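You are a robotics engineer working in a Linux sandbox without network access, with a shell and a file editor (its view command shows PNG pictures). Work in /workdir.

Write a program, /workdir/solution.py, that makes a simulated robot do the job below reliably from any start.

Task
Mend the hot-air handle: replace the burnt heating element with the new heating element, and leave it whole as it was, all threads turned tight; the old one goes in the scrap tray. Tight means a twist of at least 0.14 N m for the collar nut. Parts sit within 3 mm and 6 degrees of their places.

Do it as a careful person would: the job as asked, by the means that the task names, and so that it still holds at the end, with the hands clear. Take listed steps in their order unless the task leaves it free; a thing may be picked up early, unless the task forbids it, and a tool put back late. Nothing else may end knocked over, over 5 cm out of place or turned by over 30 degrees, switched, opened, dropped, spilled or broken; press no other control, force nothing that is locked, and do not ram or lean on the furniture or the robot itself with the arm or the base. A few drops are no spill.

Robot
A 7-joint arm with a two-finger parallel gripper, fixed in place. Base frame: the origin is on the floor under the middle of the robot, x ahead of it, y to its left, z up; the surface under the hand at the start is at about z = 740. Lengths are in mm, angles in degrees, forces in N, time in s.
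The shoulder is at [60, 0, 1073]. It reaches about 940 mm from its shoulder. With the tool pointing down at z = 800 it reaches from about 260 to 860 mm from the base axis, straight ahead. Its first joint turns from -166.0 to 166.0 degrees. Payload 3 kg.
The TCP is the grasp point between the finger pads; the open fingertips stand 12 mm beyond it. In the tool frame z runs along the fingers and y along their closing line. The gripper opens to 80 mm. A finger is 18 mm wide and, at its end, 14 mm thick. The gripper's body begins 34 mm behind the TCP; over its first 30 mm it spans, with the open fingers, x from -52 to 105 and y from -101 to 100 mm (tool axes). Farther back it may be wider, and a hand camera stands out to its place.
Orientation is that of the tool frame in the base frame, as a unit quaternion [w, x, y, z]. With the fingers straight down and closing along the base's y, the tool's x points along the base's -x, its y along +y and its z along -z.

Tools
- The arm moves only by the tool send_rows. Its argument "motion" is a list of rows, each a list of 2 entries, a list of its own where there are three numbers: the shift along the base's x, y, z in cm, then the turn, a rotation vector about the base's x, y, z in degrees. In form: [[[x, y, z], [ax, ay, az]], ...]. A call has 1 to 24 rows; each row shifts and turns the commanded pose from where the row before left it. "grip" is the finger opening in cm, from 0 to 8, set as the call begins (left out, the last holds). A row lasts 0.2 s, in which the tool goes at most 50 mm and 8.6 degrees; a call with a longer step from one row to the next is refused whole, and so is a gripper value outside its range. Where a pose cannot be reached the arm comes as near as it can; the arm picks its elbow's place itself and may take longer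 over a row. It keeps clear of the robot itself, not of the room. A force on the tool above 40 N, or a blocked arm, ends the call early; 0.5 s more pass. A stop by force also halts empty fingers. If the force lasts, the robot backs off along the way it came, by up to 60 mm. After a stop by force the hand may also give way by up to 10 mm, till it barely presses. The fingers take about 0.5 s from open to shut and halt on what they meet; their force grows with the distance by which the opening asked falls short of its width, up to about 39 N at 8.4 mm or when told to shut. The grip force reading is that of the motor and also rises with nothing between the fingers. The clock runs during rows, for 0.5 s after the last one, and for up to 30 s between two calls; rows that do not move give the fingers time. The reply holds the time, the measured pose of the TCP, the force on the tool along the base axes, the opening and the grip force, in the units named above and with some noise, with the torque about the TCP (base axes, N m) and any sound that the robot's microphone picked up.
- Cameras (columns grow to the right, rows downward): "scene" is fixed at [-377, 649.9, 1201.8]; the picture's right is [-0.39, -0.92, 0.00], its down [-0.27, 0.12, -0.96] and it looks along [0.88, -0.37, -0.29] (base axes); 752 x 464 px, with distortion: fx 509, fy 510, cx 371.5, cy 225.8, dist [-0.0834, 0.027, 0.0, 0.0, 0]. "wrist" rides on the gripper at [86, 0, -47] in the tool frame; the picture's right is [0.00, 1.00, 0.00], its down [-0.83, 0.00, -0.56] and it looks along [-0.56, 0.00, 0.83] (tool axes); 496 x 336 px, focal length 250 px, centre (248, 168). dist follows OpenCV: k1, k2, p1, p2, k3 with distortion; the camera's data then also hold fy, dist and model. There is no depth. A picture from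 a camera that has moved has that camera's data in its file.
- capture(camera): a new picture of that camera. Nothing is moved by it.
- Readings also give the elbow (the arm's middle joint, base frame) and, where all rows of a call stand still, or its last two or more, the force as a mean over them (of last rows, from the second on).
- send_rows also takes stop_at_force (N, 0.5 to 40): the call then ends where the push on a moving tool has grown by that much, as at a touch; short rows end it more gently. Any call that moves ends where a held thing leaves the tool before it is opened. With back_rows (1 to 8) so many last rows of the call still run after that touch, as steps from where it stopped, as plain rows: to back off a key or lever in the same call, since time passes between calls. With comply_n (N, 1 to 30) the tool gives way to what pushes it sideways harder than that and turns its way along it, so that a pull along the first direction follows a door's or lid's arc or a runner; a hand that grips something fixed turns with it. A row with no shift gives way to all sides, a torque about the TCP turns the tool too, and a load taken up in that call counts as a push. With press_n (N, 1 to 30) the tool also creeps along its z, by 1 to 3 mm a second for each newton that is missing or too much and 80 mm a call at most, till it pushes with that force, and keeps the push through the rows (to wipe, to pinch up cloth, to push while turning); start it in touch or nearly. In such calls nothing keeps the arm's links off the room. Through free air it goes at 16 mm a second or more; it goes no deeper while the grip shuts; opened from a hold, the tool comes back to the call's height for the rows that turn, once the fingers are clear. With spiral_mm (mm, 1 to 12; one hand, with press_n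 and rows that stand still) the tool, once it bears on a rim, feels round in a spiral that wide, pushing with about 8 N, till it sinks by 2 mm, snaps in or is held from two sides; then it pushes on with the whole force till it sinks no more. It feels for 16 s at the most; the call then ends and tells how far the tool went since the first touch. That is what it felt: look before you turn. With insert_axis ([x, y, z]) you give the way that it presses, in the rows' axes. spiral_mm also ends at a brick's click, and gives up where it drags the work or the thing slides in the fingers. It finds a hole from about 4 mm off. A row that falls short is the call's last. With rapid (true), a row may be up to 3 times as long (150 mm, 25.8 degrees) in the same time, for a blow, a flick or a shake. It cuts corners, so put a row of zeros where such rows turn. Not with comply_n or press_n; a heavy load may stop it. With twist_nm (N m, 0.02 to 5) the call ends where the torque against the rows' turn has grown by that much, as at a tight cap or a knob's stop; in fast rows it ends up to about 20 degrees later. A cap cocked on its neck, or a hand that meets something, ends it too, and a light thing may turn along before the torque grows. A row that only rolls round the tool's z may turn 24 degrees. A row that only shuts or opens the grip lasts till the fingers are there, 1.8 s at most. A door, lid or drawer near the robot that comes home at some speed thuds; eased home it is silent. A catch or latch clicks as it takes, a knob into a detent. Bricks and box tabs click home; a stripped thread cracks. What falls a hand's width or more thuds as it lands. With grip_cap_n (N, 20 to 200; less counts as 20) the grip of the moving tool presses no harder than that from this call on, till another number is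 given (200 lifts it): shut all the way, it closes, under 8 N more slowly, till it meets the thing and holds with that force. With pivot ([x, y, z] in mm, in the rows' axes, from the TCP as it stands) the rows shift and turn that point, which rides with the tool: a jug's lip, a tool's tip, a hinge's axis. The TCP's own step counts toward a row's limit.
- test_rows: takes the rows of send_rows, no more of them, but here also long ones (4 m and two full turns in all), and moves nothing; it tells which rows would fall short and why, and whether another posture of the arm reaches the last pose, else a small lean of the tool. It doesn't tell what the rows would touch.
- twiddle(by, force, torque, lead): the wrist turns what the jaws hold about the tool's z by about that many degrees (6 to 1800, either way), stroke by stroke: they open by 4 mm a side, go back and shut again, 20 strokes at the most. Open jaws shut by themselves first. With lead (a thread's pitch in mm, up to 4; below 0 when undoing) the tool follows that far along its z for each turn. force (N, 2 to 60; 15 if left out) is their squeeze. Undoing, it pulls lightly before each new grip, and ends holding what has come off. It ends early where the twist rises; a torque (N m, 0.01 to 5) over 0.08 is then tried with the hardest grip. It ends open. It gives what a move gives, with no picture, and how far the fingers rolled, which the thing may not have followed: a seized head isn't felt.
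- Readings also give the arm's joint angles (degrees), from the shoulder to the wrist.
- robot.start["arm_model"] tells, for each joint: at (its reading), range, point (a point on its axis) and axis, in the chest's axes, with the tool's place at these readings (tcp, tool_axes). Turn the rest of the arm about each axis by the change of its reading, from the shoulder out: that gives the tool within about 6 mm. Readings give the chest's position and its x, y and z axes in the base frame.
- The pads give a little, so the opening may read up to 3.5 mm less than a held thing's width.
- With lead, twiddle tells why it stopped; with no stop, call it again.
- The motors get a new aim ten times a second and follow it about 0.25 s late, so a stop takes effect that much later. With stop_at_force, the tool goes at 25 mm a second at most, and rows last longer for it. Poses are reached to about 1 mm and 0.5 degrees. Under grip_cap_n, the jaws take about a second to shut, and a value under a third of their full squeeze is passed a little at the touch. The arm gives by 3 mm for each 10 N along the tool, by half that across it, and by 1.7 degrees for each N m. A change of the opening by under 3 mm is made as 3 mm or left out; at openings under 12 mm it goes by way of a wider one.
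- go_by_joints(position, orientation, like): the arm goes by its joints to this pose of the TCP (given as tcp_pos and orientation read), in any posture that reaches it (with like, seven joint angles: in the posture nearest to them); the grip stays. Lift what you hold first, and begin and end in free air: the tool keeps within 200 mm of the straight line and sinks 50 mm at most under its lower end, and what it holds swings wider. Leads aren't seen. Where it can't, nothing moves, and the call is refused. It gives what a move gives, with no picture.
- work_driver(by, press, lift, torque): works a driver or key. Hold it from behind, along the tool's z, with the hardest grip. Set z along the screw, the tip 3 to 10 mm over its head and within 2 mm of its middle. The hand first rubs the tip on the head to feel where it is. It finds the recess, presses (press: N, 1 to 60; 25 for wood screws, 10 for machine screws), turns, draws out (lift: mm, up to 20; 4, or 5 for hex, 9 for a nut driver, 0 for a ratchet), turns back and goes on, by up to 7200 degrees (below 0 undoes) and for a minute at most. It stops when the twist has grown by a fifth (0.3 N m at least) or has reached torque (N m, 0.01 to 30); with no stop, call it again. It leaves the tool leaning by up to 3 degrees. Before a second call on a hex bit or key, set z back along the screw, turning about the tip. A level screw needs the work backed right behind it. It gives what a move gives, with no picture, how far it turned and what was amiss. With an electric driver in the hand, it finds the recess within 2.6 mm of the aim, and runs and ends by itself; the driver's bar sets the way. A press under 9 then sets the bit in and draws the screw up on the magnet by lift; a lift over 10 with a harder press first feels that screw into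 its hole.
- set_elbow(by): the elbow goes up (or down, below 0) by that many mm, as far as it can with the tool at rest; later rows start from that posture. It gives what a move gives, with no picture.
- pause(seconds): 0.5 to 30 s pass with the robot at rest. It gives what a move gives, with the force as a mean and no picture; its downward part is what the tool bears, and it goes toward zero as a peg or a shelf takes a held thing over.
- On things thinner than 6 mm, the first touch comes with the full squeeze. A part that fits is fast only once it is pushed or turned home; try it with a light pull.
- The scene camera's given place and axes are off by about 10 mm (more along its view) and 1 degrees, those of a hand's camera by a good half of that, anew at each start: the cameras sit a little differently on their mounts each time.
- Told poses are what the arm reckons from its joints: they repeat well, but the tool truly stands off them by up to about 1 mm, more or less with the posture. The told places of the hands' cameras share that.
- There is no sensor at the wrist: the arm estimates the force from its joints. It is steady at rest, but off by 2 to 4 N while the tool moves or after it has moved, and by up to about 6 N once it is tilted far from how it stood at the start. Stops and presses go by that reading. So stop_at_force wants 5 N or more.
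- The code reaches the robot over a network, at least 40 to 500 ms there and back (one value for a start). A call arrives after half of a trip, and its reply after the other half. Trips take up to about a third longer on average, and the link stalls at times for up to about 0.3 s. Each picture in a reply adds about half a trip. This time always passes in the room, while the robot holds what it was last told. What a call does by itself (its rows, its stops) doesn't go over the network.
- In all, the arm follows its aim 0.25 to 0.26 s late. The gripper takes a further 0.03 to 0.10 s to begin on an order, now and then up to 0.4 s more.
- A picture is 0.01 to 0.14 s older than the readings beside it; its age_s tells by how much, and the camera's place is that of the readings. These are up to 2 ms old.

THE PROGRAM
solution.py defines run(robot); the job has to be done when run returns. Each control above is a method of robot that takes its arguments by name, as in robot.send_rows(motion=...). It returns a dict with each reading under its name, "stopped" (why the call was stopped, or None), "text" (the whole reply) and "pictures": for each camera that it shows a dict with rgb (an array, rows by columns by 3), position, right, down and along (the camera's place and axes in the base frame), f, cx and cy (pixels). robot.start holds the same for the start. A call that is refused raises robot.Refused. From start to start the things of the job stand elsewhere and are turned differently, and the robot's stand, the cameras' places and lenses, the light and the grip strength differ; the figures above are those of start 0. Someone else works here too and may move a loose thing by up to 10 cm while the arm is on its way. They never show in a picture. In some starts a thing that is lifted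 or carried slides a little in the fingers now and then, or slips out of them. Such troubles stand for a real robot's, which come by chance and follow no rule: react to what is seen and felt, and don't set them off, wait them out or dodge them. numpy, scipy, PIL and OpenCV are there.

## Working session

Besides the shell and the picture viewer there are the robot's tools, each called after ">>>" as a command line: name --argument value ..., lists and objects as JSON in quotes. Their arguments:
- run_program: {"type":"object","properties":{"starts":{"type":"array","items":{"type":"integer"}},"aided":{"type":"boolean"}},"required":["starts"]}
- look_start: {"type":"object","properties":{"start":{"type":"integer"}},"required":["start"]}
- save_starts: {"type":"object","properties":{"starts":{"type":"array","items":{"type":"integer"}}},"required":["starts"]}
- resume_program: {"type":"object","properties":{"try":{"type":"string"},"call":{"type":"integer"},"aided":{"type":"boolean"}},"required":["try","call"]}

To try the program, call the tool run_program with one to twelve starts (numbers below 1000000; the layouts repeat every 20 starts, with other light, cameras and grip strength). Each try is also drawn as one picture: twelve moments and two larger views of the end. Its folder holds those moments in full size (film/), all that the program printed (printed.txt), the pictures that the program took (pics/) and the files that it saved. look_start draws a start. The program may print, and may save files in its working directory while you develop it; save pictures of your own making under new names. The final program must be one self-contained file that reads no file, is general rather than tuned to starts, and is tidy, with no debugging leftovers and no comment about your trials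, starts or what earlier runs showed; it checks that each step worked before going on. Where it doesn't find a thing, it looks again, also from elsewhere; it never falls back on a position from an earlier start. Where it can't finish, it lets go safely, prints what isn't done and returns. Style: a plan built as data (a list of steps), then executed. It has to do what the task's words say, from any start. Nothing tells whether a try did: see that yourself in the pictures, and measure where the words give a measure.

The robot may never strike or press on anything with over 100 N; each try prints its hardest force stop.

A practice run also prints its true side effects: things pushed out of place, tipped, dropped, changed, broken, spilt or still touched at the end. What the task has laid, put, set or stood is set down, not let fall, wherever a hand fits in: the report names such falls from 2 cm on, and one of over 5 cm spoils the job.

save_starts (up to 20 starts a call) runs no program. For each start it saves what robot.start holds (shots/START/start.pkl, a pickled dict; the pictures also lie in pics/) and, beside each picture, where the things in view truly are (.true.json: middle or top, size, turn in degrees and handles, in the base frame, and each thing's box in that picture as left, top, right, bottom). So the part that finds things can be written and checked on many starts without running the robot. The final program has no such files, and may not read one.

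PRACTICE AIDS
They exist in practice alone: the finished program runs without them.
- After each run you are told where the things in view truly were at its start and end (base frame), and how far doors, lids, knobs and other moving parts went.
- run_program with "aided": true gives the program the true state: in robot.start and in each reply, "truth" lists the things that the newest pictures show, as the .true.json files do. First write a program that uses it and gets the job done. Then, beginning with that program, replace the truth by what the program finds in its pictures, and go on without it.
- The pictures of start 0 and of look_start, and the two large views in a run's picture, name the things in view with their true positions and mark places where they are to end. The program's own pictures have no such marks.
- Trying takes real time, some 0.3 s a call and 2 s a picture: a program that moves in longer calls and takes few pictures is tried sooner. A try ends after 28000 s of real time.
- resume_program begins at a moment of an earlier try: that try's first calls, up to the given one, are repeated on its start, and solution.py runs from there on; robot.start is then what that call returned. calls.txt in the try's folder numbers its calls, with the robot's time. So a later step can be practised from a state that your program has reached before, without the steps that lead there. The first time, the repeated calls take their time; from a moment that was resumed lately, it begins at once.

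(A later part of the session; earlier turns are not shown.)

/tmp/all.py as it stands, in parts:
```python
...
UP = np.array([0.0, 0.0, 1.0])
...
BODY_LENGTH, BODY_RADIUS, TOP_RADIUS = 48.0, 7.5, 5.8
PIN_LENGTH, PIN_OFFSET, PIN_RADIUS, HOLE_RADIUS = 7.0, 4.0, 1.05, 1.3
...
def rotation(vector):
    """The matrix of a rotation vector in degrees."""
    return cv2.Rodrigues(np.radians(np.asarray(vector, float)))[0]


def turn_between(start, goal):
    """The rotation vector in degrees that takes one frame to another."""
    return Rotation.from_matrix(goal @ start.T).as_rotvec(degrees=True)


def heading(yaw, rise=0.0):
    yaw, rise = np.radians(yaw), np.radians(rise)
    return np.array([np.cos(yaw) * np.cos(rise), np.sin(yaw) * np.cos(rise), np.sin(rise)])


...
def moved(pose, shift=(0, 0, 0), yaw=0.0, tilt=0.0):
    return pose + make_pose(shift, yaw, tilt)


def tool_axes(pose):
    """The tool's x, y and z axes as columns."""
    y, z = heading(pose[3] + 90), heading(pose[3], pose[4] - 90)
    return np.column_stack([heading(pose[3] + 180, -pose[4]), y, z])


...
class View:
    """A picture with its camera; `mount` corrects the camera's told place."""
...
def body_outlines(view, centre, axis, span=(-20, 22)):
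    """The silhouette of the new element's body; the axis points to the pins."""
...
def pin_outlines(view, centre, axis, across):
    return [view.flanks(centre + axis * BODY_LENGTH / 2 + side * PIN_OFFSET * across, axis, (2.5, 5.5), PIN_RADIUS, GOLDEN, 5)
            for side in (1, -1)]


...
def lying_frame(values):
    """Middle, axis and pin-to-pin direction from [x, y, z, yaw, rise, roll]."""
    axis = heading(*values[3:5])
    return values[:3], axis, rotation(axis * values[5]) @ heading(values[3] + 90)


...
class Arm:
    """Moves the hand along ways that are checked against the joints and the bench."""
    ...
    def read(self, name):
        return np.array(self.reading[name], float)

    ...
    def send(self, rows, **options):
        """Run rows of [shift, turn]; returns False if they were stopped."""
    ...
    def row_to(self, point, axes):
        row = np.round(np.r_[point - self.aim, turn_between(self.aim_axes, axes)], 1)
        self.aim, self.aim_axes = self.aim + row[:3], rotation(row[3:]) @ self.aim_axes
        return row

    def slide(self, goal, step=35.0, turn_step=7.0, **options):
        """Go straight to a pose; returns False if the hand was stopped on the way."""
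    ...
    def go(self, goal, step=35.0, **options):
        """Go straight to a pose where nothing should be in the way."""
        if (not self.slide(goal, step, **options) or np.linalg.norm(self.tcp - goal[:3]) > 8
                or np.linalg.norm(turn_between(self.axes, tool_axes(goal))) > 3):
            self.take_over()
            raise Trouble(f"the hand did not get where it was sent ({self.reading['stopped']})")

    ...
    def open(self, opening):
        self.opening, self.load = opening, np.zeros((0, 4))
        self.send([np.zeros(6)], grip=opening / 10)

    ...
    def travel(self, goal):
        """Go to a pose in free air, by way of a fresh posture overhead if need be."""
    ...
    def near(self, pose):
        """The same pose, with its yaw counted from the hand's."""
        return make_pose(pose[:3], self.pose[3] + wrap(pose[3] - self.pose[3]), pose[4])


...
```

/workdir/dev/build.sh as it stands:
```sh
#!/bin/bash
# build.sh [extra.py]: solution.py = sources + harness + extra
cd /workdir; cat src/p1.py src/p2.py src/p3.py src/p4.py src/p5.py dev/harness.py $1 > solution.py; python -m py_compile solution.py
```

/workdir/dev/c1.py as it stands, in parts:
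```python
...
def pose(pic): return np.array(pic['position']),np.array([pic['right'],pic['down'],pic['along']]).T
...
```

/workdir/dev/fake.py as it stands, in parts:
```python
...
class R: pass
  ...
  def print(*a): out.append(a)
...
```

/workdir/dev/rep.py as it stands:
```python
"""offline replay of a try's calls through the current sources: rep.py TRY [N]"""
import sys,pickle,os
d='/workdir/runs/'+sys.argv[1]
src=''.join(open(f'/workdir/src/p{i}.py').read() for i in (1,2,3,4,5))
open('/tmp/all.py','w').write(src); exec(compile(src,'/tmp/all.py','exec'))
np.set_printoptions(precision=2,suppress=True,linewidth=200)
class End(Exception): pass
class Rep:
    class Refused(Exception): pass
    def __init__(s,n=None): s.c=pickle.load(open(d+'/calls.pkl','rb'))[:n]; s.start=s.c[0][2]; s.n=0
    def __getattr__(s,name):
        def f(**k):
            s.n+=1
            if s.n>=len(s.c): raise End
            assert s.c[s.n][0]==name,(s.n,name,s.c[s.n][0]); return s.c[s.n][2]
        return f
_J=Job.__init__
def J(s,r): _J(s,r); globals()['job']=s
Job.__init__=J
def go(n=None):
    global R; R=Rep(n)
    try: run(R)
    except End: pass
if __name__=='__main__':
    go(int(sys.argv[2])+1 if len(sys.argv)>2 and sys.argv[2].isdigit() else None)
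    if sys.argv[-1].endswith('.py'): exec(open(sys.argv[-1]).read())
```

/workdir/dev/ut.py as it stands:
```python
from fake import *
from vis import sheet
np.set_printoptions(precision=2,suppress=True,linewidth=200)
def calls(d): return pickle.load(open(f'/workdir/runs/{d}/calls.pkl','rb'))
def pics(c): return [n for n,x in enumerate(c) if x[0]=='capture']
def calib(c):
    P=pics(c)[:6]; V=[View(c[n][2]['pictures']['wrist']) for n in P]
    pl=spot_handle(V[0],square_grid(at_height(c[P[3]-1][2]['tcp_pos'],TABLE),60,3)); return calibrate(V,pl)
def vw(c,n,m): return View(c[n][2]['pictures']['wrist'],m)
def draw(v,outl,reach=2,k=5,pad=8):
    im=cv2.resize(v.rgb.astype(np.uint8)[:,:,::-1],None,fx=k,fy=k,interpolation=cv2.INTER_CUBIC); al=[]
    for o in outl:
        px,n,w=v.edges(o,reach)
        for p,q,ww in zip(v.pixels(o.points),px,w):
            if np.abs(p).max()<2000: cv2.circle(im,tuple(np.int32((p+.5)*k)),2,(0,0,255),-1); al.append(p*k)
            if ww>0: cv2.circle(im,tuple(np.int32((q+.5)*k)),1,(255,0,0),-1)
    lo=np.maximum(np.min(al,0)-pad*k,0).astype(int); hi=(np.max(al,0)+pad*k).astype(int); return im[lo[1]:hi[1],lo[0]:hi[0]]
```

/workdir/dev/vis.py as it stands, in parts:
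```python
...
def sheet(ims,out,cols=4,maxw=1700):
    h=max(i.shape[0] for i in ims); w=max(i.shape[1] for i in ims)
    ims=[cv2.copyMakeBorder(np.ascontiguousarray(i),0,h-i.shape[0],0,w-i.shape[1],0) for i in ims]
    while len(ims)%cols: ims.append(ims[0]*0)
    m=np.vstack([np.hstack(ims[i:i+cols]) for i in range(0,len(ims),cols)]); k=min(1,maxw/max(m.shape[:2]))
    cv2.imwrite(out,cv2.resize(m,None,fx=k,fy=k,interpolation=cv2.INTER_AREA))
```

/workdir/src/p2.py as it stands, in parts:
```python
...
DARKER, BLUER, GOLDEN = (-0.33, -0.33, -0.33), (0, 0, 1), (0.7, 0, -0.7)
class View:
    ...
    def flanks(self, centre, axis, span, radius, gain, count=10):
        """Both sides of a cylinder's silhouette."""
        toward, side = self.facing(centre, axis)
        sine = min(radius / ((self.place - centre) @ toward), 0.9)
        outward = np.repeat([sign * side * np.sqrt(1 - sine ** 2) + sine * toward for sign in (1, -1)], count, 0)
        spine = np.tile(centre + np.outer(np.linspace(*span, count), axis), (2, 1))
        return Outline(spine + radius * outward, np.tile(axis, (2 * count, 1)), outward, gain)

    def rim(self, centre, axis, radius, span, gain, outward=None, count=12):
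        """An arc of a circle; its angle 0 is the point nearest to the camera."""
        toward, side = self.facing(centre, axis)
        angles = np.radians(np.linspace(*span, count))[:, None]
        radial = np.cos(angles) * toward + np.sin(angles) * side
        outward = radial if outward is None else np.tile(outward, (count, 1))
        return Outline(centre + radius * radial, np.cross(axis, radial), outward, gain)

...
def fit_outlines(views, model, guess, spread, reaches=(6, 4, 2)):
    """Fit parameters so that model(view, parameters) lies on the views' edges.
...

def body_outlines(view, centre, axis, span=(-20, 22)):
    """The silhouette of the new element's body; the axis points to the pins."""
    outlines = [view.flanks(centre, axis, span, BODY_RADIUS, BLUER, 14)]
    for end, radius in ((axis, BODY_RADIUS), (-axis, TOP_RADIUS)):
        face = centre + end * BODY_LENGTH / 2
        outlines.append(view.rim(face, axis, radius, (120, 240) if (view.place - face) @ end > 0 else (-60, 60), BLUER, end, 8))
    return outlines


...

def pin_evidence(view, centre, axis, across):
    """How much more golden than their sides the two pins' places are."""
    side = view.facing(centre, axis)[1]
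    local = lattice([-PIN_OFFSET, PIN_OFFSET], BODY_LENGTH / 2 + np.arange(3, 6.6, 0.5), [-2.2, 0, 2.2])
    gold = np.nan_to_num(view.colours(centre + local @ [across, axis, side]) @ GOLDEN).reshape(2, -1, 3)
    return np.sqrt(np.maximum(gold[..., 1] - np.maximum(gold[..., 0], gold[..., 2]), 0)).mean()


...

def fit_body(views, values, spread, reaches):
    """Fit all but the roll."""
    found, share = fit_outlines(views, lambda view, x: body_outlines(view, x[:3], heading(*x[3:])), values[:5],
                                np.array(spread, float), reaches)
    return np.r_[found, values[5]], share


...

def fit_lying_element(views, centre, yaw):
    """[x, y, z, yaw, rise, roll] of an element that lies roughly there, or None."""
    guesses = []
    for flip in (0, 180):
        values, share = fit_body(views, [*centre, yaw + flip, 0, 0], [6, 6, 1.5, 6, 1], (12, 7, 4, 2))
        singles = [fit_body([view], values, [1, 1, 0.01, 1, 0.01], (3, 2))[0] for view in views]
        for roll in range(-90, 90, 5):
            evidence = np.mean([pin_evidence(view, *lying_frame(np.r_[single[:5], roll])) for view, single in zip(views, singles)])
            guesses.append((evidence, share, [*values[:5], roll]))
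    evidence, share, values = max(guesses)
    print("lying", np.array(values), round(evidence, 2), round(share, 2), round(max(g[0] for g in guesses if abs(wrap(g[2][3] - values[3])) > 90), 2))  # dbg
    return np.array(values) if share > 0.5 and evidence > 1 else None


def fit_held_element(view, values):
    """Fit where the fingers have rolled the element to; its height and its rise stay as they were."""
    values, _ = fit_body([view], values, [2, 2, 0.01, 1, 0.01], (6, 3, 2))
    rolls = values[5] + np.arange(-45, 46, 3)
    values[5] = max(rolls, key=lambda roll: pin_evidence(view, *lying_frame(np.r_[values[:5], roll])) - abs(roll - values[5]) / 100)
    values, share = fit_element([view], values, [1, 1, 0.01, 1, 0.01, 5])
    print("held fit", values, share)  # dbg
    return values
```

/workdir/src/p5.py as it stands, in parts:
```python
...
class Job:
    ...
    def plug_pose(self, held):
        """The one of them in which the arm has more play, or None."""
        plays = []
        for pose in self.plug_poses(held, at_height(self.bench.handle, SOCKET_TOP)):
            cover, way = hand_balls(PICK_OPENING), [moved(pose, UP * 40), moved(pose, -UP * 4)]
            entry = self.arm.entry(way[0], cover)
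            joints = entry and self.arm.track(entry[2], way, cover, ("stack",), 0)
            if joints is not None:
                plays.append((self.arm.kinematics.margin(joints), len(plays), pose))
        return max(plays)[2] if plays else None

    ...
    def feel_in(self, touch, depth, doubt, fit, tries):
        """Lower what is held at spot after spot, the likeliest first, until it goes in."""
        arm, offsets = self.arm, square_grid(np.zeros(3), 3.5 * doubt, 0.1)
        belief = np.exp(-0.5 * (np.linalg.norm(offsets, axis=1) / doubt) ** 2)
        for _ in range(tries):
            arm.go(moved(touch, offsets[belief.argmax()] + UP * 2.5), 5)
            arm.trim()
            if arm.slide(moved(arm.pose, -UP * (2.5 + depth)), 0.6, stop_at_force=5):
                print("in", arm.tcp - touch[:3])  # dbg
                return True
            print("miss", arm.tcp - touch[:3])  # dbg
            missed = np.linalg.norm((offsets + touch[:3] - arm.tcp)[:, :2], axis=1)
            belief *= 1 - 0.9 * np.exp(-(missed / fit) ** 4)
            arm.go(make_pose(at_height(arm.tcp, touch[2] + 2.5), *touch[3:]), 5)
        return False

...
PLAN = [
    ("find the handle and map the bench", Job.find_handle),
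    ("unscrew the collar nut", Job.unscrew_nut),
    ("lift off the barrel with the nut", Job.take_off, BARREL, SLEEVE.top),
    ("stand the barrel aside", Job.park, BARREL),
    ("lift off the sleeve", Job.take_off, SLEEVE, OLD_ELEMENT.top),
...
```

>>> resume_program --try "020_start0" --call 206 --aided true

```text
start 0: the program ran to its end; ended at 368 s after 11 calls; force stops 0; side effects: ha element is still touched; picture: runs/021_start0/film.png
truly, at the start (base frame, mm): steel barrel middle [327.0, 426.0, 896.0], turned -45.0 degrees; new heating element middle [224.0, 421.0, 747.0], turned 5.0 degrees; collar nut middle [327.0, 426.0, 856.0], turned -45.0 degrees; scrap top [454.0, 408.0, 744.0], turned -48.0 degrees; new screen middle [449.0, 194.0, 752.0], turned -45.0 degrees; washer middle [376.0, 151.0, 752.0], turned -45.0 degrees; washer middle [346.0, 181.0, 752.0], turned -45.0 degrees; washer middle [406.0, 122.0, 752.0], turned -45.0 degrees
truly, at the end (base frame, mm): mica sleeve middle [43.0, 467.0, 767.0], turned 45.0 degrees; steel barrel middle [327.0, 269.0, 778.0], turned -45.0 degrees; new heating element middle [114.0, 531.0, 788.0], turned 115.0 degrees; collar nut middle [327.0, 269.0, 749.0], turned -29.0 degrees; burnt heating element middle [450.0, 403.0, 752.0], turned -47.0 degrees; scrap tray middle [454.0, 408.0, 754.0], turned -48.0 degrees; washer middle [346.0, 181.0, 752.0], turned -45.0 degrees; leaflet middle [552.0, 586.0, 873.0], turned -44.0 degrees
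Stopped: the socket is out of reach. Not done: set its pins in the socket; press it home; put the sleeve back; put the barrel back; screw the collar nut tight.
```

```bash
cd /workdir; tail -17 runs/021_start0/log.txt | cut -c1-200; cd dev; cat > sh.py <<'E'
# sh.py TRY cols scale crop n...
from ut import *
c=calls(sys.argv[1]); cols=int(sys.argv[2]); k=float(sys.argv[3]); x0,y0,x1,y1=map(int,sys.argv[4].split(',')) if ',' in sys.argv[4] else (0,0,2000,2000)
ims=[]
for n in map(int,sys.argv[5:]):
    im=list(c[n][2]['pictures'].values())[0]['rgb'][y0:y1,x0:x1,::-1]
    if 'wrist' in c[n][2]['pictures']: im=im[::-1,::-1]
    im=cv2.resize(im,None,fx=k,fy=k,interpolation=cv2.INTER_CUBIC); cv2.putText(im,str(n),(3,14),0,.5,(0,0,255),1); ims.append(im)
sheet(ims,'/workdir/dev/m0.png',cols,1600)
E
python sh.py 021_start0 3 2.5 148,140,348,336 $(grep PIC ../runs/021_start0/log.txt | tail -3 | cut -d' ' -f1)
```

```text
## lying [116.8 533.8 747.3 204.2   0.2 -25. ] 8.11 1.0 0.29
## stereo [116.8 533.8 747.3 204.2   0.1 -25.4] 1.0
207 t357.4 slide<go<travel<come_down<pick_element {} p[113.5, 530.2, 796.4] F[1.3, -3.2, 1.3] Tz-0.18 w24.1 q[ 53  42  22 106  19  66  36]  
208 t358.5 open<come_down<pick_element {'grip': np.float64(2.8515854859345042)} p[113.5, 530.2, 796.2] F[1.4, -3.2, 1.2] Tz-0.18 w28.1 q[ 53  42  22 106  19  66  36]  
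209 t360.9 slide<come_down<pick_element {'stop_at_force': 10} p[113.6, 530.6, 755.7] F[0.7, -4.1, 0.7] Tz-0.22 w28.1 q[ 54  47  21 104  18  63  35]  
210 t362.1 trim<come_down<pick_element {} p[113.7, 530.5, 755.8] F[0.4, -3.6, 0.6] Tz-0.2 w28.1 q[ 53  47  21 104  18  63  36]  
211 t363.1 trim<come_down<pick_element {} p[114.1, 531.2, 757.1] F[0.6, -3.7, 0.2] Tz-0.18 w28.1 q[ 53  47  21 104  18  63  36]  
212 t364.2 trim<come_down<pick_element {} p[113.0, 531.7, 755.9] F[0.7, -3.8, 0.4] Tz-0.19 w28.1 q[ 54  47  21 104  18  63  36]  
213 PIC look<pick_element [('mica sleeve', [43.0, 467.0, 767.0], 45.0, 0), ('steel barrel', [327.0, 269.0, 778.0], -45.0, 0), ('new heating ', [114.0, 533.0, 747.0], 114.0, 90), ('collar nut', [327.0,
214 t365.5 close<grip<pick_element {'grip': 0, 'grip_cap_n': 200} p[113.1, 531.6, 755.8] F[0.8, -3.7, 0.6] Tz-0.19 w13.9 q[ 54  47  21 104  18  63  36]  
## want [117.3 532.6 747.3 204.2   0.1 -35. ] [ 0.5 -1.1  0. ]
215 PIC look<pick_element [('mica sleeve', [43.0, 467.0, 767.0], 45.0, 0), ('steel barrel', [327.0, 269.0, 778.0], -45.0, 0), ('new heating ', [114.0, 532.0, 747.0], 114.0, 90), ('collar nut', [327.0,
## held fit [118.4 533.6 747.3 204.3   0.1 -26.8] 0.484375
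## held [-10.   -0.3   2. ] [ 0.7 -0.   0.7] [-0.3 -0.9  0.3]
216 t367.7 slide<go<rise<pick_element {} p[113.5, 530.9, 796.1] F[0.5, -4.0, 1.2] Tz-0.21 w13.9 q[ 52  42  23 106  19  66  37]  
217 PIC look<pick_element [('mica sleeve', [43.0, 467.0, 767.0], 45.0, 0), ('steel barrel', [327.0, 269.0, 778.0], -45.0, 0), ('new heating ', [114.0, 531.0, 788.0], 115.0, 90), ('collar nut', [327.0,
## Stopped: the socket is out of reach. Not done: set its pins in the socket; press it home; put the sleeve back; put the barrel back; screw the collar nut tight.
```

View /workdir/dev/m0.png

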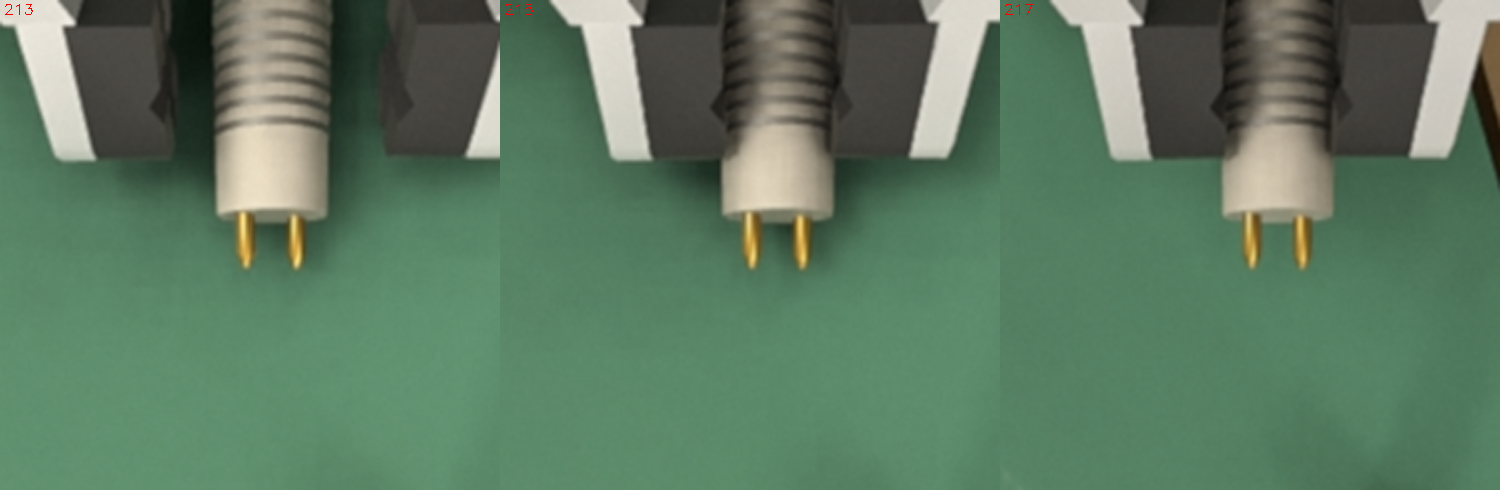

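```bash
cd /workdir; sed -i 's/joints = entry and self.arm.track(entry\[2\], way, cover, ("stack",), 0)/joints = entry and self.arm.track(entry[2], way, cover, ("grip", "stack"), 0)/' src/p5.py
cat > dev/x3.py <<'E'
REPLAY=('/workdir/runs/021_start0',217)
def expt(job):
    arm=job.arm; pose=job.plug_pose(job.held); arm.travel(moved(pose,UP*40)); P=arm.near(moved(pose,UP*30))
    rng=np.random.default_rng(0); T=[np.r_[rng.uniform(-1,1,2),0] for _ in range(7)]
    def rows(pts,**k): arm.send([arm.row_to(p,tool_axes(P)) for p in pts],**k)
    def report(name,E): E=np.array(E); print(name,'mean',E.mean(0).round(2).tolist(),'sd',E.std(0).round(2).tolist(),E.round(1).tolist())
    def poke(t,aim): 
        rows([aim-UP*0.6*k for k in range(1,6)]); return arm.tcp-(t-UP*3)
    for name in ('plain','dither','dither2','slant','high'):
        E=[];E2=[]
        for t in T:
            t=P[:3]+t
            if name=='plain': rows([t,t])
            if name=='dither': rows([t+a*np.array(d) for a,d in zip((3,-2.5,2,-1.6,1.2,-.9,.6,-.3,0,0),[(1,1,1),(1,1,1),(1,-1,1),(1,-1,1)]*3)])
            if name=='dither2': rows([t+2.5*(1-k/16)*np.array([np.cos(k*1.5),np.sin(k*1.5),0.5*np.cos(k*2.3)]) for k in range(17)]+[t])
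            if name=='slant': rows([t+np.array([4,4,4.])*k for k in (1,1,.75,.5,.25,0,0)])
            if name=='high': rows([t+np.array([0,0,20.])*k for k in (1,1,.75,.5,.25,0,0)])
            E.append(arm.tcp-t); E2.append(poke(t,t))
        report(name,E); report(' poke',E2)
PLAN[10:]=[('x',expt)]
E
bash dev/build.sh dev/x3.py
cd dev; cat > /tmp/a.py <<'E'
import sys; sys.path.insert(0,'/workdir/dev')
import ut
ims=[]
for n,x in ((204,[116.83,533.75,747.26,204.24,0.05,-25.39]),(206,[116.83,533.75,747.26,204.24,0.05,-25.39]),(213,[116.83,533.75,747.26,204.24,0.05,-25.39]),(215,[118.4,533.6,747.3,204.3,0.1,-26.8])):
    v=View(R.c[n][2]['pictures']['wrist'],job.arm.mount); f=lying_frame(np.array(x)); ims.append(ut.draw(v,body_outlines(v,*f[:2])+pin_outlines(v,*f),k=4)[:600])
ut.sheet(ims,'/workdir/dev/m0.png',4)
E
python rep.py 021_start0 217 /tmp/a.py | tail -2
```

```text
held fit [118.39 533.64 747.26 204.26   0.05 -26.77] 0.484375
held [-10.05  -0.29   2.03] [ 0.71 -0.    0.71] [-0.32 -0.89  0.32]
```

>>> resume_program --try "021_start0" --call 217 --aided true

```text
start 0: the program ran to its end; ended at 523 s after 72 calls; force stops 0; side effects: ha element is still touched; picture: runs/022_start0/film.png
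truly, at the start (base frame, mm): steel barrel middle [327.0, 426.0, 896.0], turned -45.0 degrees; new heating element middle [224.0, 421.0, 747.0], turned 5.0 degrees; collar nut middle [327.0, 426.0, 856.0], turned -45.0 degrees; scrap top [454.0, 408.0, 744.0], turned -48.0 degrees; new screen middle [449.0, 194.0, 752.0], turned -45.0 degrees; washer middle [376.0, 151.0, 752.0], turned -45.0 degrees; washer middle [346.0, 181.0, 752.0], turned -45.0 degrees; washer middle [406.0, 122.0, 752.0], turned -45.0 degrees
truly, at the end (base frame, mm): mica sleeve middle [43.0, 467.0, 767.0], turned 45.0 degrees; steel barrel middle [327.0, 269.0, 778.0], turned -45.0 degrees; new heating element middle [328.0, 424.0, 914.0], turned -46.0 degrees; collar nut middle [327.0, 269.0, 749.0], turned -29.0 degrees; burnt heating element middle [450.0, 403.0, 752.0], turned -47.0 degrees; scrap tray middle [454.0, 408.0, 754.0], turned -48.0 degrees; parts mat middle [365.0, 554.0, 752.0], turned -39.0 degrees; leaflet middle [552.0, 586.0, 873.0], turned -44.0 degrees; open smartphone middle [512.0, 257.0, 754.0], turned -45.0 degrees; washer middle [346.0, 181.0, 752.0], turned -45.0 degrees; parts mat middle [486.0, 231.0, 745.0], turned -45.0 degrees; new screen middle [449.0, 194.0, 752.0], turned -45.0 degrees; red silicone pad middle [575.0, 320.0, 753.0], turned -45.0 degrees; washer middle [376.0, 151.0, 752.0], turned -45.0 degrees; washer middle [406.0, 122.0, 752.0], turned -45.0 degrees; washer middle [436.0, 92.0, 752.0], turned -45.0 degrees
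```

View /workdir/dev/m0.png

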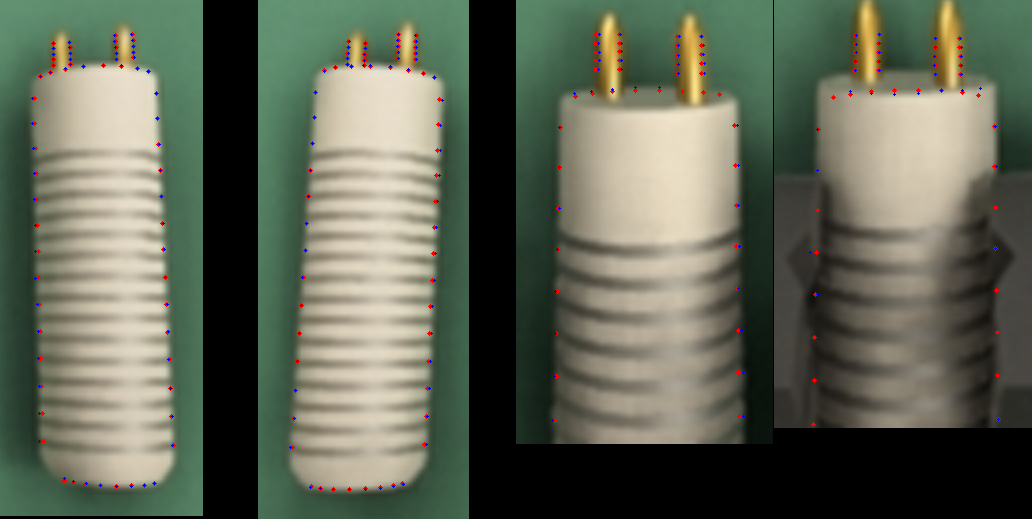

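```bash
cd /workdir; grep "##" runs/022_start0/log.txt | tail -10 | cut -c1-260; tail -4 runs/022_start0/log.txt | head -1
```

```text
## plain mean [-0.14, -0.63, -0.26] sd [0.31, 0.28, 0.24] [[-0.4, -0.1, -0.6], [0.3, -0.8, 0.2], [-0.3, -0.8, -0.0], [-0.1, -0.4, -0.3], [0.3, -0.7, -0.3], [-0.5, -0.7, -0.2], [-0.2, -0.9, -0.4]]
##  poke mean [-0.08, -0.5, 0.14] sd [0.22, 0.31, 0.38] [[-0.2, -0.1, 0.5], [0.1, -0.8, -0.4], [-0.4, -0.5, 0.7], [-0.0, -0.3, 0.5], [0.3, -0.9, -0.0], [-0.2, -0.7, 0.1], [-0.1, -0.2, -0.2]]
## dither mean [-0.14, -0.47, -0.24] sd [0.19, 0.26, 0.19] [[0.2, -0.5, 0.1], [-0.1, -0.9, -0.3], [-0.1, -0.4, -0.2], [-0.1, -0.7, -0.1], [-0.1, -0.5, -0.4], [-0.3, -0.1, -0.1], [-0.4, -0.2, -0.5]]
##  poke mean [-0.07, -0.46, 0.04] sd [0.16, 0.22, 0.29] [[0.0, -0.6, 0.2], [-0.1, -0.7, 0.3], [-0.2, -0.2, 0.5], [-0.0, -0.7, -0.3], [0.2, -0.6, -0.1], [-0.0, -0.2, -0.3], [-0.3, -0.2, 0.2]]
## dither2 mean [0.05, -0.51, -0.26] sd [0.27, 0.19, 0.2] [[-0.2, -0.7, -0.0], [0.3, -0.2, -0.3], [0.3, -0.8, -0.2], [0.1, -0.5, -0.0], [-0.5, -0.3, -0.5], [0.1, -0.5, -0.1], [0.3, -0.6, -0.5]]
##  poke mean [0.03, -0.51, 0.0] sd [0.29, 0.16, 0.4] [[0.0, -0.6, 0.3], [0.2, -0.2, 0.5], [-0.2, -0.6, 0.1], [0.5, -0.6, -0.5], [-0.4, -0.3, -0.0], [-0.1, -0.6, -0.6], [0.3, -0.7, 0.4]]
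## slant mean [-0.05, -0.4, 0.14] sd [0.22, 0.11, 0.22] [[-0.3, -0.4, 0.5], [-0.1, -0.3, 0.1], [-0.3, -0.6, -0.0], [0.4, -0.3, 0.2], [0.1, -0.4, -0.2], [-0.1, -0.3, 0.2], [-0.0, -0.5, 0.4]]
##  poke mean [-0.05, -0.3, -0.19] sd [0.22, 0.18, 0.27] [[-0.1, -0.1, -0.0], [0.0, -0.1, -0.5], [-0.1, -0.6, -0.3], [0.3, -0.3, -0.2], [0.2, -0.3, 0.4], [-0.3, -0.4, -0.3], [-0.3, -0.3, -0.2]]
## high mean [0.03, -0.49, -0.23] sd [0.19, 0.15, 0.13] [[-0.2, -0.5, -0.1], [0.0, -0.3, -0.3], [-0.0, -0.7, -0.0], [0.3, -0.4, -0.3], [0.3, -0.7, -0.1], [0.1, -0.4, -0.4], [-0.2, -0.4, -0.2]]
##  poke mean [0.02, -0.47, -0.31] sd [0.27, 0.19, 0.34] [[-0.5, -0.3, 0.1], [0.0, -0.2, -0.6], [-0.0, -0.7, 0.3], [0.5, -0.4, -0.4], [0.2, -0.7, -0.3], [0.1, -0.6, -0.7], [-0.1, -0.4, -0.4]]
288 t521.3 rows<expt {} p[335.9, 426.1, 916.1] F[2.3, -1.4, 0.5] Tz-0.06 w13.9 q[   7   38   47  104    0   85 -140]  
```

```bash
cd /workdir; python - <<'E'
p='src/p2.py'; s=open(p).read()
i=s.index('def body_outlines'); j=s.index('def pin_evidence')
s=s[:i]+'''def body_outlines(view, centre, axis):
    """The silhouette of the new element's body; the axis points to the pins."""
    top = centre - axis * BODY_LENGTH / 2
    return [view.flanks(centre, axis, (-20, 22), BODY_RADIUS, BLUER, 14),
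            view.rim(centre + axis * BODY_LENGTH / 2, axis, BODY_RADIUS, (-60, 60), BLUER, axis, 8),
            view.rim(top, axis, TOP_RADIUS, (120, 240) if (top - view.place) @ axis > 0 else (-60, 60), BLUER, -axis, 8)]


def foot_outlines(view, centre, axis):
    """The part of it that stands out of the fingers."""
    return [view.flanks(centre, axis, (18.5, 23), BODY_RADIUS, BLUER, 5), body_outlines(view, centre, axis)[1]]


def pin_outlines(view, centre, axis, across):
    return [view.flanks(centre + axis * BODY_LENGTH / 2 + side * PIN_OFFSET * across, axis, (2, 5), PIN_RADIUS, GOLDEN, 6)
            for side in (1, -1)]


'''+s[j:]
i=s.index('def fit_body'); j=s.index('def fit_lying_element')
s=s[:i]+'''def fit_body(views, values, spread, reaches, body=body_outlines):
    """Fit all but the roll."""
    found, share = fit_outlines(views, lambda view, x: body(view, x[:3], heading(*x[3:])), values[:5],
                                np.array(spread, float), reaches)
    return np.r_[found, values[5]], share


def fit_element(views, values, spread, body=body_outlines):
    """Fit body and pins together, from near by."""
    def model(view, x):
        centre, axis, across = lying_frame(x)
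        return body(view, centre, axis) + pin_outlines(view, centre, axis, across)
    return fit_outlines(views, model, values, np.array(spread, float), (2, 1.5, 1.5))


'''+s[j:]
s=s.replace("fit_body([view], values, [2, 2, 0.01, 1, 0.01], (6, 3, 2))","fit_body([view], values, [2, 2, 0.01, 0.3, 0.01], (5, 3, 2), foot_outlines)")
s=s.replace("fit_element([view], values, [1, 1, 0.01, 1, 0.01, 5])","fit_element([view], values, [1, 1, 0.01, 0.3, 0.01, 5], foot_outlines)")
s=s.replace("rolls = values[5] + np.arange(-45, 46, 3)","rolls = values[5] + np.arange(-60, 61, 3)")
open(p,'w').write(s)
p='src/p5.py'; s=open(p).read()
old=s[s.index('        for _ in range(tries):\n            arm.go(moved(touch, offsets'):s.index('            belief *=')]
s=s.replace(old,'''        arm.go(moved(touch, UP * 2.5), 5)
        errors = [arm.tcp - arm.pose[:3]]
        for _ in range(tries):
            aim = moved(touch, (offsets[belief.argmax()] - np.mean(errors[-4:], 0)) * [1, 1, 0])
            arm.go(moved(aim, UP * 2.5), 5)
            errors.append(arm.tcp - arm.pose[:3])
            if arm.slide(moved(aim, -UP * depth), 0.6, stop_at_force=5):
                print("in", arm.tcp - touch[:3])  # dbg
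                return True
            print("miss", arm.tcp - touch[:3], offsets[belief.argmax()], errors[-1])  # dbg
            missed = np.linalg.norm((offsets + touch[:3] - arm.tcp)[:, :2], axis=1)
''')
open(p,'w').write(s)
E
cat > dev/rp.py <<'E'
REPLAY=('/workdir/runs/020_start0',206)
_t=Arm.trim
def trim(self):
    if len(self.robot.calls)<207: return _t(self)
    shift, turn = self.pose[:3] - self.tcp, turn_between(self.axes, tool_axes(self.pose))
    if np.linalg.norm(shift) > 0.5 or np.linalg.norm(turn) > 0.4:
        self.send([self.row_to(self.aim + 0.8 * shift, rotation(turn) @ self.aim_axes), np.zeros(6)])
Arm.trim=trim
E
bash dev/build.sh dev/rp.py
```

```text
(no output)
```

>>> resume_program --try "020_start0" --call 206 --aided true

```text
start 0: the program ran to its end; ended at 442 s after 55 calls; force stops 0; side effects: none; picture: runs/023_start0/film.png
truly, at the start (base frame, mm): steel barrel middle [327.0, 426.0, 896.0], turned -45.0 degrees; new heating element middle [224.0, 421.0, 747.0], turned 5.0 degrees; collar nut middle [327.0, 426.0, 856.0], turned -45.0 degrees; scrap top [454.0, 408.0, 744.0], turned -48.0 degrees; new screen middle [449.0, 194.0, 752.0], turned -45.0 degrees; washer middle [376.0, 151.0, 752.0], turned -45.0 degrees; washer middle [346.0, 181.0, 752.0], turned -45.0 degrees; washer middle [406.0, 122.0, 752.0], turned -45.0 degrees
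truly, at the end (base frame, mm): mica sleeve middle [327.0, 426.0, 885.0], turned -45.0 degrees; steel barrel middle [327.0, 269.0, 778.0], turned -45.0 degrees; new heating element middle [327.0, 426.0, 882.0], turned -45.0 degrees; collar nut middle [327.0, 269.0, 749.0], turned -29.0 degrees; burnt heating element middle [450.0, 403.0, 752.0], turned -47.0 degrees; scrap top [454.0, 408.0, 744.0], turned -48.0 degrees; scrap tray middle [454.0, 408.0, 754.0], turned -48.0 degrees; parts mat middle [365.0, 554.0, 752.0], turned -39.0 degrees; leaflet middle [552.0, 586.0, 873.0], turned -44.0 degrees; washer middle [346.0, 181.0, 752.0], turned -45.0 degrees; open smartphone middle [512.0, 257.0, 754.0], turned -45.0 degrees; parts mat middle [486.0, 231.0, 745.0], turned -45.0 degrees; new screen middle [449.0, 194.0, 752.0], turned -45.0 degrees; red silicone pad middle [575.0, 320.0, 753.0], turned -45.0 degrees; washer middle [376.0, 151.0, 752.0], turned -45.0 degrees; washer middle [406.0, 122.0, 752.0], turned -45.0 degrees
Stopped: a place is out of the arm's reach. Not done: put the barrel back; screw the collar nut tight.
```

```bash
cd /workdir; awk '/^207 /{f=1} f' runs/023_start0/log.txt | cut -c1-190
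```

```text
207 t357.5 slide<go<travel<come_down<pick_element {} p[114.2, 528.5, 796.5] F[1.4, -2.7, 1.7] Tz-0.15 w24.1 q[ 53  41  22 106  19  66  36]  
208 t358.6 open<come_down<pick_element {'grip': np.float64(3.3916010255173887)} p[114.2, 528.5, 796.5] F[1.4, -2.8, 1.8] Tz-0.17 w34.2 q[ 53  42  22 106  19  66  36]  
209 t361.0 slide<come_down<pick_element {'stop_at_force': 10} p[114.7, 528.1, 756.0] F[0.4, -3.4, 0.7] Tz-0.14 w34.2 q[ 53  47  21 104  18  63  35]  
210 t362.1 trim<come_down<pick_element {} p[114.2, 528.8, 756.2] F[0.4, -3.2, 1.1] Tz-0.17 w34.2 q[ 53  46  22 105  18  62  35]  
211 PIC look<pick_element [('mica sleeve', [43.0, 467.0, 767.0], 45.0, 0), ('steel barrel', [327.0, 269.0, 778.0], -45.0, 0), ('new heating ', [114.0, 533.0, 747.0], 114.0, 90), ('collar nut
212 t363.4 close<grip<pick_element {'grip': 0, 'grip_cap_n': 200} p[114.3, 528.9, 756.2] F[0.4, -3.1, 1.1] Tz-0.17 w13.8 q[ 53  46  22 105  18  62  35]  
## want [118.5 530.1 747.3 204.2   0.  -55. ] [ 1.6 -3.6  0. ]
213 PIC look<pick_element [('mica sleeve', [43.0, 467.0, 767.0], 45.0, 0), ('steel barrel', [327.0, 269.0, 778.0], -45.0, 0), ('new heating ', [115.0, 529.0, 748.0], 115.0, 90), ('collar nut
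## held fit [118.3 530.4 747.3 204.6   0.  -31. ] 0.9761904761904762
## held [-9.3 -0.3  3.3] [ 0.7 -0.   0.7] [-0.4 -0.9  0.4]
214 t365.6 slide<go<rise<pick_element {} p[114.9, 528.4, 796.0] F[0.5, -3.0, 1.0] Tz-0.25 w13.8 q[ 52  42  23 106  19  66  36]  
215 PIC look<pick_element [('mica sleeve', [43.0, 467.0, 767.0], 45.0, 0), ('steel barrel', [327.0, 269.0, 778.0], -45.0, 0), ('new heating ', [116.0, 529.0, 787.0], 116.0, 90), ('collar nut
216 t367.4 slide<go<travel<plug_element {} p[114.3, 528.1, 886.3] F[0.7, -3.2, 1.2] Tz-0.15 w13.8 q[ 50  31  25 108  21  74  39]  
217 t372.9 slide<go<travel<plug_element {} p[309.7, 416.0, 917.3] F[0.4, -1.7, -0.2] Tz0.09 w13.8 q[  20   13   30  128   25   58 -136]  
218 t374.6 slide<go<travel<plug_element {} p[343.3, 396.7, 922.7] F[0.4, -2.1, 1.7] Tz0.05 w13.8 q[  20   26   26  110   13   84 -150]  
219 PIC look<plug_element [('mica sleeve', [43.0, 467.0, 767.0], 45.0, 0), ('steel barrel', [327.0, 269.0, 778.0], -45.0, 0), ('new heating ', [334.0, 395.0, 924.0], -45.0, 1), ('collar nut'
220 t376.1 slide<go<travel<plug_element {} p[327.8, 455.6, 922.6] F[2.3, -3.0, 0.1] Tz-0.1 w13.8 q[  25   32   28  102   13   85 -145]  
221 PIC look<plug_element [('mica sleeve', [43.0, 467.0, 767.0], 45.0, 0), ('steel barrel', [327.0, 269.0, 778.0], -45.0, 0), ('new heating ', [319.0, 454.0, 924.0], -45.0, 1), ('collar nut'
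## socket [ -0.9   0.4 120.7] 0.9792742805992987 0.7 [336.  426.7 887.7 194.   45.3]
222 t377.5 slide<go<plug_element {} p[334.6, 426.2, 922.4] F[2.2, -1.9, 0.6] Tz-0.04 w13.8 q[  22   29   28  106   13   84 -147]  
223 t379.1 slide<go<plug_element {} p[334.7, 426.4, 893.3] F[1.1, -2.8, 0.5] Tz-0.21 w13.8 q[  23   32   27  106   12   81 -148]  
224 PIC look<plug_element [('mica sleeve', [43.0, 467.0, 767.0], 45.0, 0), ('steel barrel', [327.0, 269.0, 778.0], -45.0, 0), ('new heating ', [326.0, 424.0, 895.0], -45.0, 1), ('collar nut'
225 t380.4 slide<go<feel_in<plug_element {} p[334.8, 426.4, 890.1] F[0.7, -2.9, 0.3] Tz-0.21 w13.8 q[  23   32   27  106   12   81 -148]  
226 t381.5 slide<go<feel_in<plug_element {} p[335.3, 427.3, 890.2] F[1.0, -3.4, 0.1] Tz-0.24 w13.8 q[  23   32   27  106   12   81 -148]  
227 t385.0 slide<feel_in<plug_element {'stop_at_force': 5} p[335.2, 427.2, 883.1] F[0.8, -2.5, 0.4] Tz-0.24 w13.8 q[  23   33   27  106   12   80 -148]  
## in [ 0.1  0.1 -4.3]
228 PIC look<plug_element [('mica sleeve', [43.0, 467.0, 767.0], 45.0, 0), ('steel barrel', [327.0, 269.0, 778.0], -45.0, 0), ('new heating ', [327.0, 425.0, 885.0], -45.0, 1), ('collar nut'
229 t386.1 open<plug_element {'grip': 2.6} p[335.2, 427.2, 883.2] F[0.8, -2.6, 0.6] Tz-0.26 w25.7 q[  23   33   27  106   12   80 -148]  
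230 PIC look<plug_element [('mica sleeve', [43.0, 467.0, 767.0], 45.0, 0), ('steel barrel', [327.0, 269.0, 778.0], -45.0, 0), ('new heating ', [326.0, 426.0, 883.0], -45.0, 0), ('collar nut'
231 t388.4 slide<go<plug_element {} p[372.7, 437.0, 931.5] F[0.6, -2.3, 0.0] Tz-0.1 w25.7 q[  22   33   27   97   11   89 -147]  
232 t393.9 slide<go<travel<press_element {} p[326.6, 425.2, 951.2] F[0.0, -1.6, 2.2] Tz-0.03 w25.7 q[ 30   2  27 135  -2  42  14]  
233 t395.6 close<press_element {'grip': 0, 'grip_cap_n': 20} p[326.6, 425.1, 951.1] F[-0.1, -1.7, 2.3] Tz-0.03 w0.0 q[ 30   2  27 135  -2  42  14]  
234 t397.4 slide<touch_down<press_element {'stop_at_force': 8} p[326.4, 424.9, 925.7] F[-0.4, -1.0, 2.4] Tz0.02 w0.0 q[ 30   5  27 136  -4  39  15]  
235 t400.1 slide<touch_down<press_element {'stop_at_force': 5} p[326.6, 425.4, 922.8] F[-0.5, -2.1, 2.9] Tz0.03 w0.0 q[ 30   6  27 136  -5  38  16] stopped in row 10: the force on the tool c
## top [-0.6  0.3  1.8]
236 t401.4 slide<press_element {} p[326.8, 424.9, 922.8] F[-1.0, -1.7, 4.1] Tz0.02 w0.0 q[ 30   5  27 136  -4  37  15]  
237 t402.7 slide<press_element {} p[327.0, 425.2, 922.8] F[-1.1, -2.0, 6.0] Tz0.02 w0.0 q[ 30   5  27 136  -4  37  15]  
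238 t403.9 slide<press_element {} p[327.2, 425.6, 922.9] F[-1.3, -2.3, 8.1] Tz0.02 w0.0 q[ 30   5  27 136  -4  37  15]  
239 t405.2 slide<press_element {} p[327.1, 425.3, 922.8] F[-1.7, -2.2, 10.1] Tz0.03 w0.0 q[ 30   5  27 136  -4  37  15]  
240 t406.5 slide<press_element {} p[327.3, 425.6, 922.8] F[-2.2, -2.7, 12.7] Tz0.02 w0.0 q[ 30   5  27 136  -4  37  15]  
241 t407.7 slide<press_element {} p[327.5, 425.7, 922.7] F[-2.3, -2.9, 14.7] Tz0.03 w0.0 q[ 30   6  27 136  -4  37  15]  
242 t409.0 slide<press_element {} p[326.9, 425.2, 921.5] F[-3.8, -4.4, 15.4] Tz-0.04 w0.0 q[ 30   6  27 136  -4  37  15]  snap
## pressed ['', '', '', '', '', '', '', '', 'snap'] [-0.3  0.1  0.5]
243 t411.2 slide<go<rise<press_element {} p[326.9, 425.1, 955.7] F[-0.2, -0.1, 1.2] Tz-0.06 w0.0 q[ 30   1  27 135  -1  42  13]  
244 PIC look<press_element [('mica sleeve', [43.0, 467.0, 767.0], 45.0, 0), ('steel barrel', [327.0, 269.0, 778.0], -45.0, 0), ('new heating ', [327.0, 426.0, 882.0], -45.0, 0), ('collar nut
245 t415.0 slide<go<travel<come_down<put_back {} p[44.0, 466.0, 816.4] F[-1.9, 0.4, 2.0] Tz-0.14 w0.0 q[ 50  20  36 142 -30  23 -21]  
246 t416.1 open<come_down<put_back {'grip': 3.8} p[43.9, 465.9, 817.6] F[-2.1, -0.1, 1.9] Tz-0.15 w38.1 q[ 50  20  36 142 -30  23 -21]  
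247 t418.5 slide<come_down<put_back {'stop_at_force': 10} p[44.3, 466.1, 776.8] F[-1.4, 1.7, 1.7] Tz-0.05 w38.1 q[ 56  27  28 139 -38  20 -15]  
248 t419.6 trim<come_down<put_back {} p[44.7, 467.0, 777.1] F[-2.3, 1.0, 1.5] Tz-0.07 w38.1 q[ 57  27  28 139 -38  20 -14]  
249 PIC look<put_back [('mica sleeve', [43.0, 467.0, 767.0], 45.0, 0), ('steel barrel', [327.0, 269.0, 778.0], -45.0, 0), ('new heating ', [327.0, 426.0, 882.0], -45.0, 0), ('collar nut', [3
250 t421.7 close<grip<put_back {'grip': 0, 'grip_cap_n': 20} p[44.7, 467.0, 777.1] F[-2.3, 1.2, 1.5] Tz-0.08 w18.2 q[ 57  27  28 139 -38  20 -14]  
251 t423.6 slide<go<rise<put_back {} p[44.7, 466.1, 817.0] F[-1.6, 0.1, 0.8] Tz0.03 w18.2 q[ 50  20  36 142 -30  23 -21]  
252 t427.0 slide<go<travel<put_back {} p[327.2, 424.2, 965.7] F[-1.5, -1.3, 1.5] Tz-0.09 w18.2 q[ 28   0  29 135   0  44  12]  
253 PIC look<put_back [('mica sleeve', [327.0, 425.0, 955.0], -45.0, 0), ('steel barrel', [327.0, 269.0, 778.0], -45.0, 0), ('new heating ', [327.0, 426.0, 882.0], -45.0, 0), ('collar nut', 
254 t428.9 slide<go<feel_in<put_back {} p[326.9, 424.3, 948.3] F[-2.0, -0.7, 1.3] Tz0.12 w18.2 q[ 28   2  29 135  -1  41  14]  
255 t430.0 slide<go<feel_in<put_back {} p[327.2, 425.4, 948.3] F[-1.7, -0.6, 1.0] Tz0.11 w18.2 q[ 28   2  29 135  -2  41  14]  
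256 t434.5 slide<feel_in<put_back {'stop_at_force': 5} p[326.7, 425.3, 937.8] F[-2.6, -0.8, 1.4] Tz0.06 w18.2 q[ 28   4  29 136  -3  40  15]  
## in [-0.2  0.2 -8.2]
257 t436.9 slide<touch_down<put_back {'stop_at_force': 8} p[326.7, 425.5, 897.7] F[-2.2, -0.2, 1.5] Tz-0.04 w18.2 q[ 29   9  28 136  -7  34  18]  
258 t439.2 slide<touch_down<put_back {'stop_at_force': 5} p[326.8, 425.5, 895.2] F[-2.1, 0.0, 2.1] Tz-0.09 w18.2 q[ 29   9  27 137  -8  34  18] stopped in row 8: the force on the tool change
## seated [-0.1  0.4  0.2] ['', '', '', '']
259 t440.2 open<put_back {'grip': 3.8} p[326.8, 425.6, 895.2] F[-1.9, 0.0, 1.7] Tz-0.08 w38.2 q[ 29   9  27 137  -8  34  18]  
260 t441.9 slide<go<rise<put_back {} p[326.6, 425.1, 950.0] F[1.2, -0.4, 1.3] Tz-0.12 w38.2 q[ 28   2  29 135  -1  42  14]  
261 PIC look<put_back [('mica sleeve', [327.0, 426.0, 885.0], -45.0, 0), ('steel barrel', [327.0, 269.0, 778.0], -45.0, 0), ('new heating ', [327.0, 426.0, 882.0], -45.0, 0), ('collar nut', 
## Stopped: a place is out of the arm's reach. Not done: put the barrel back; screw the collar nut tight.
```

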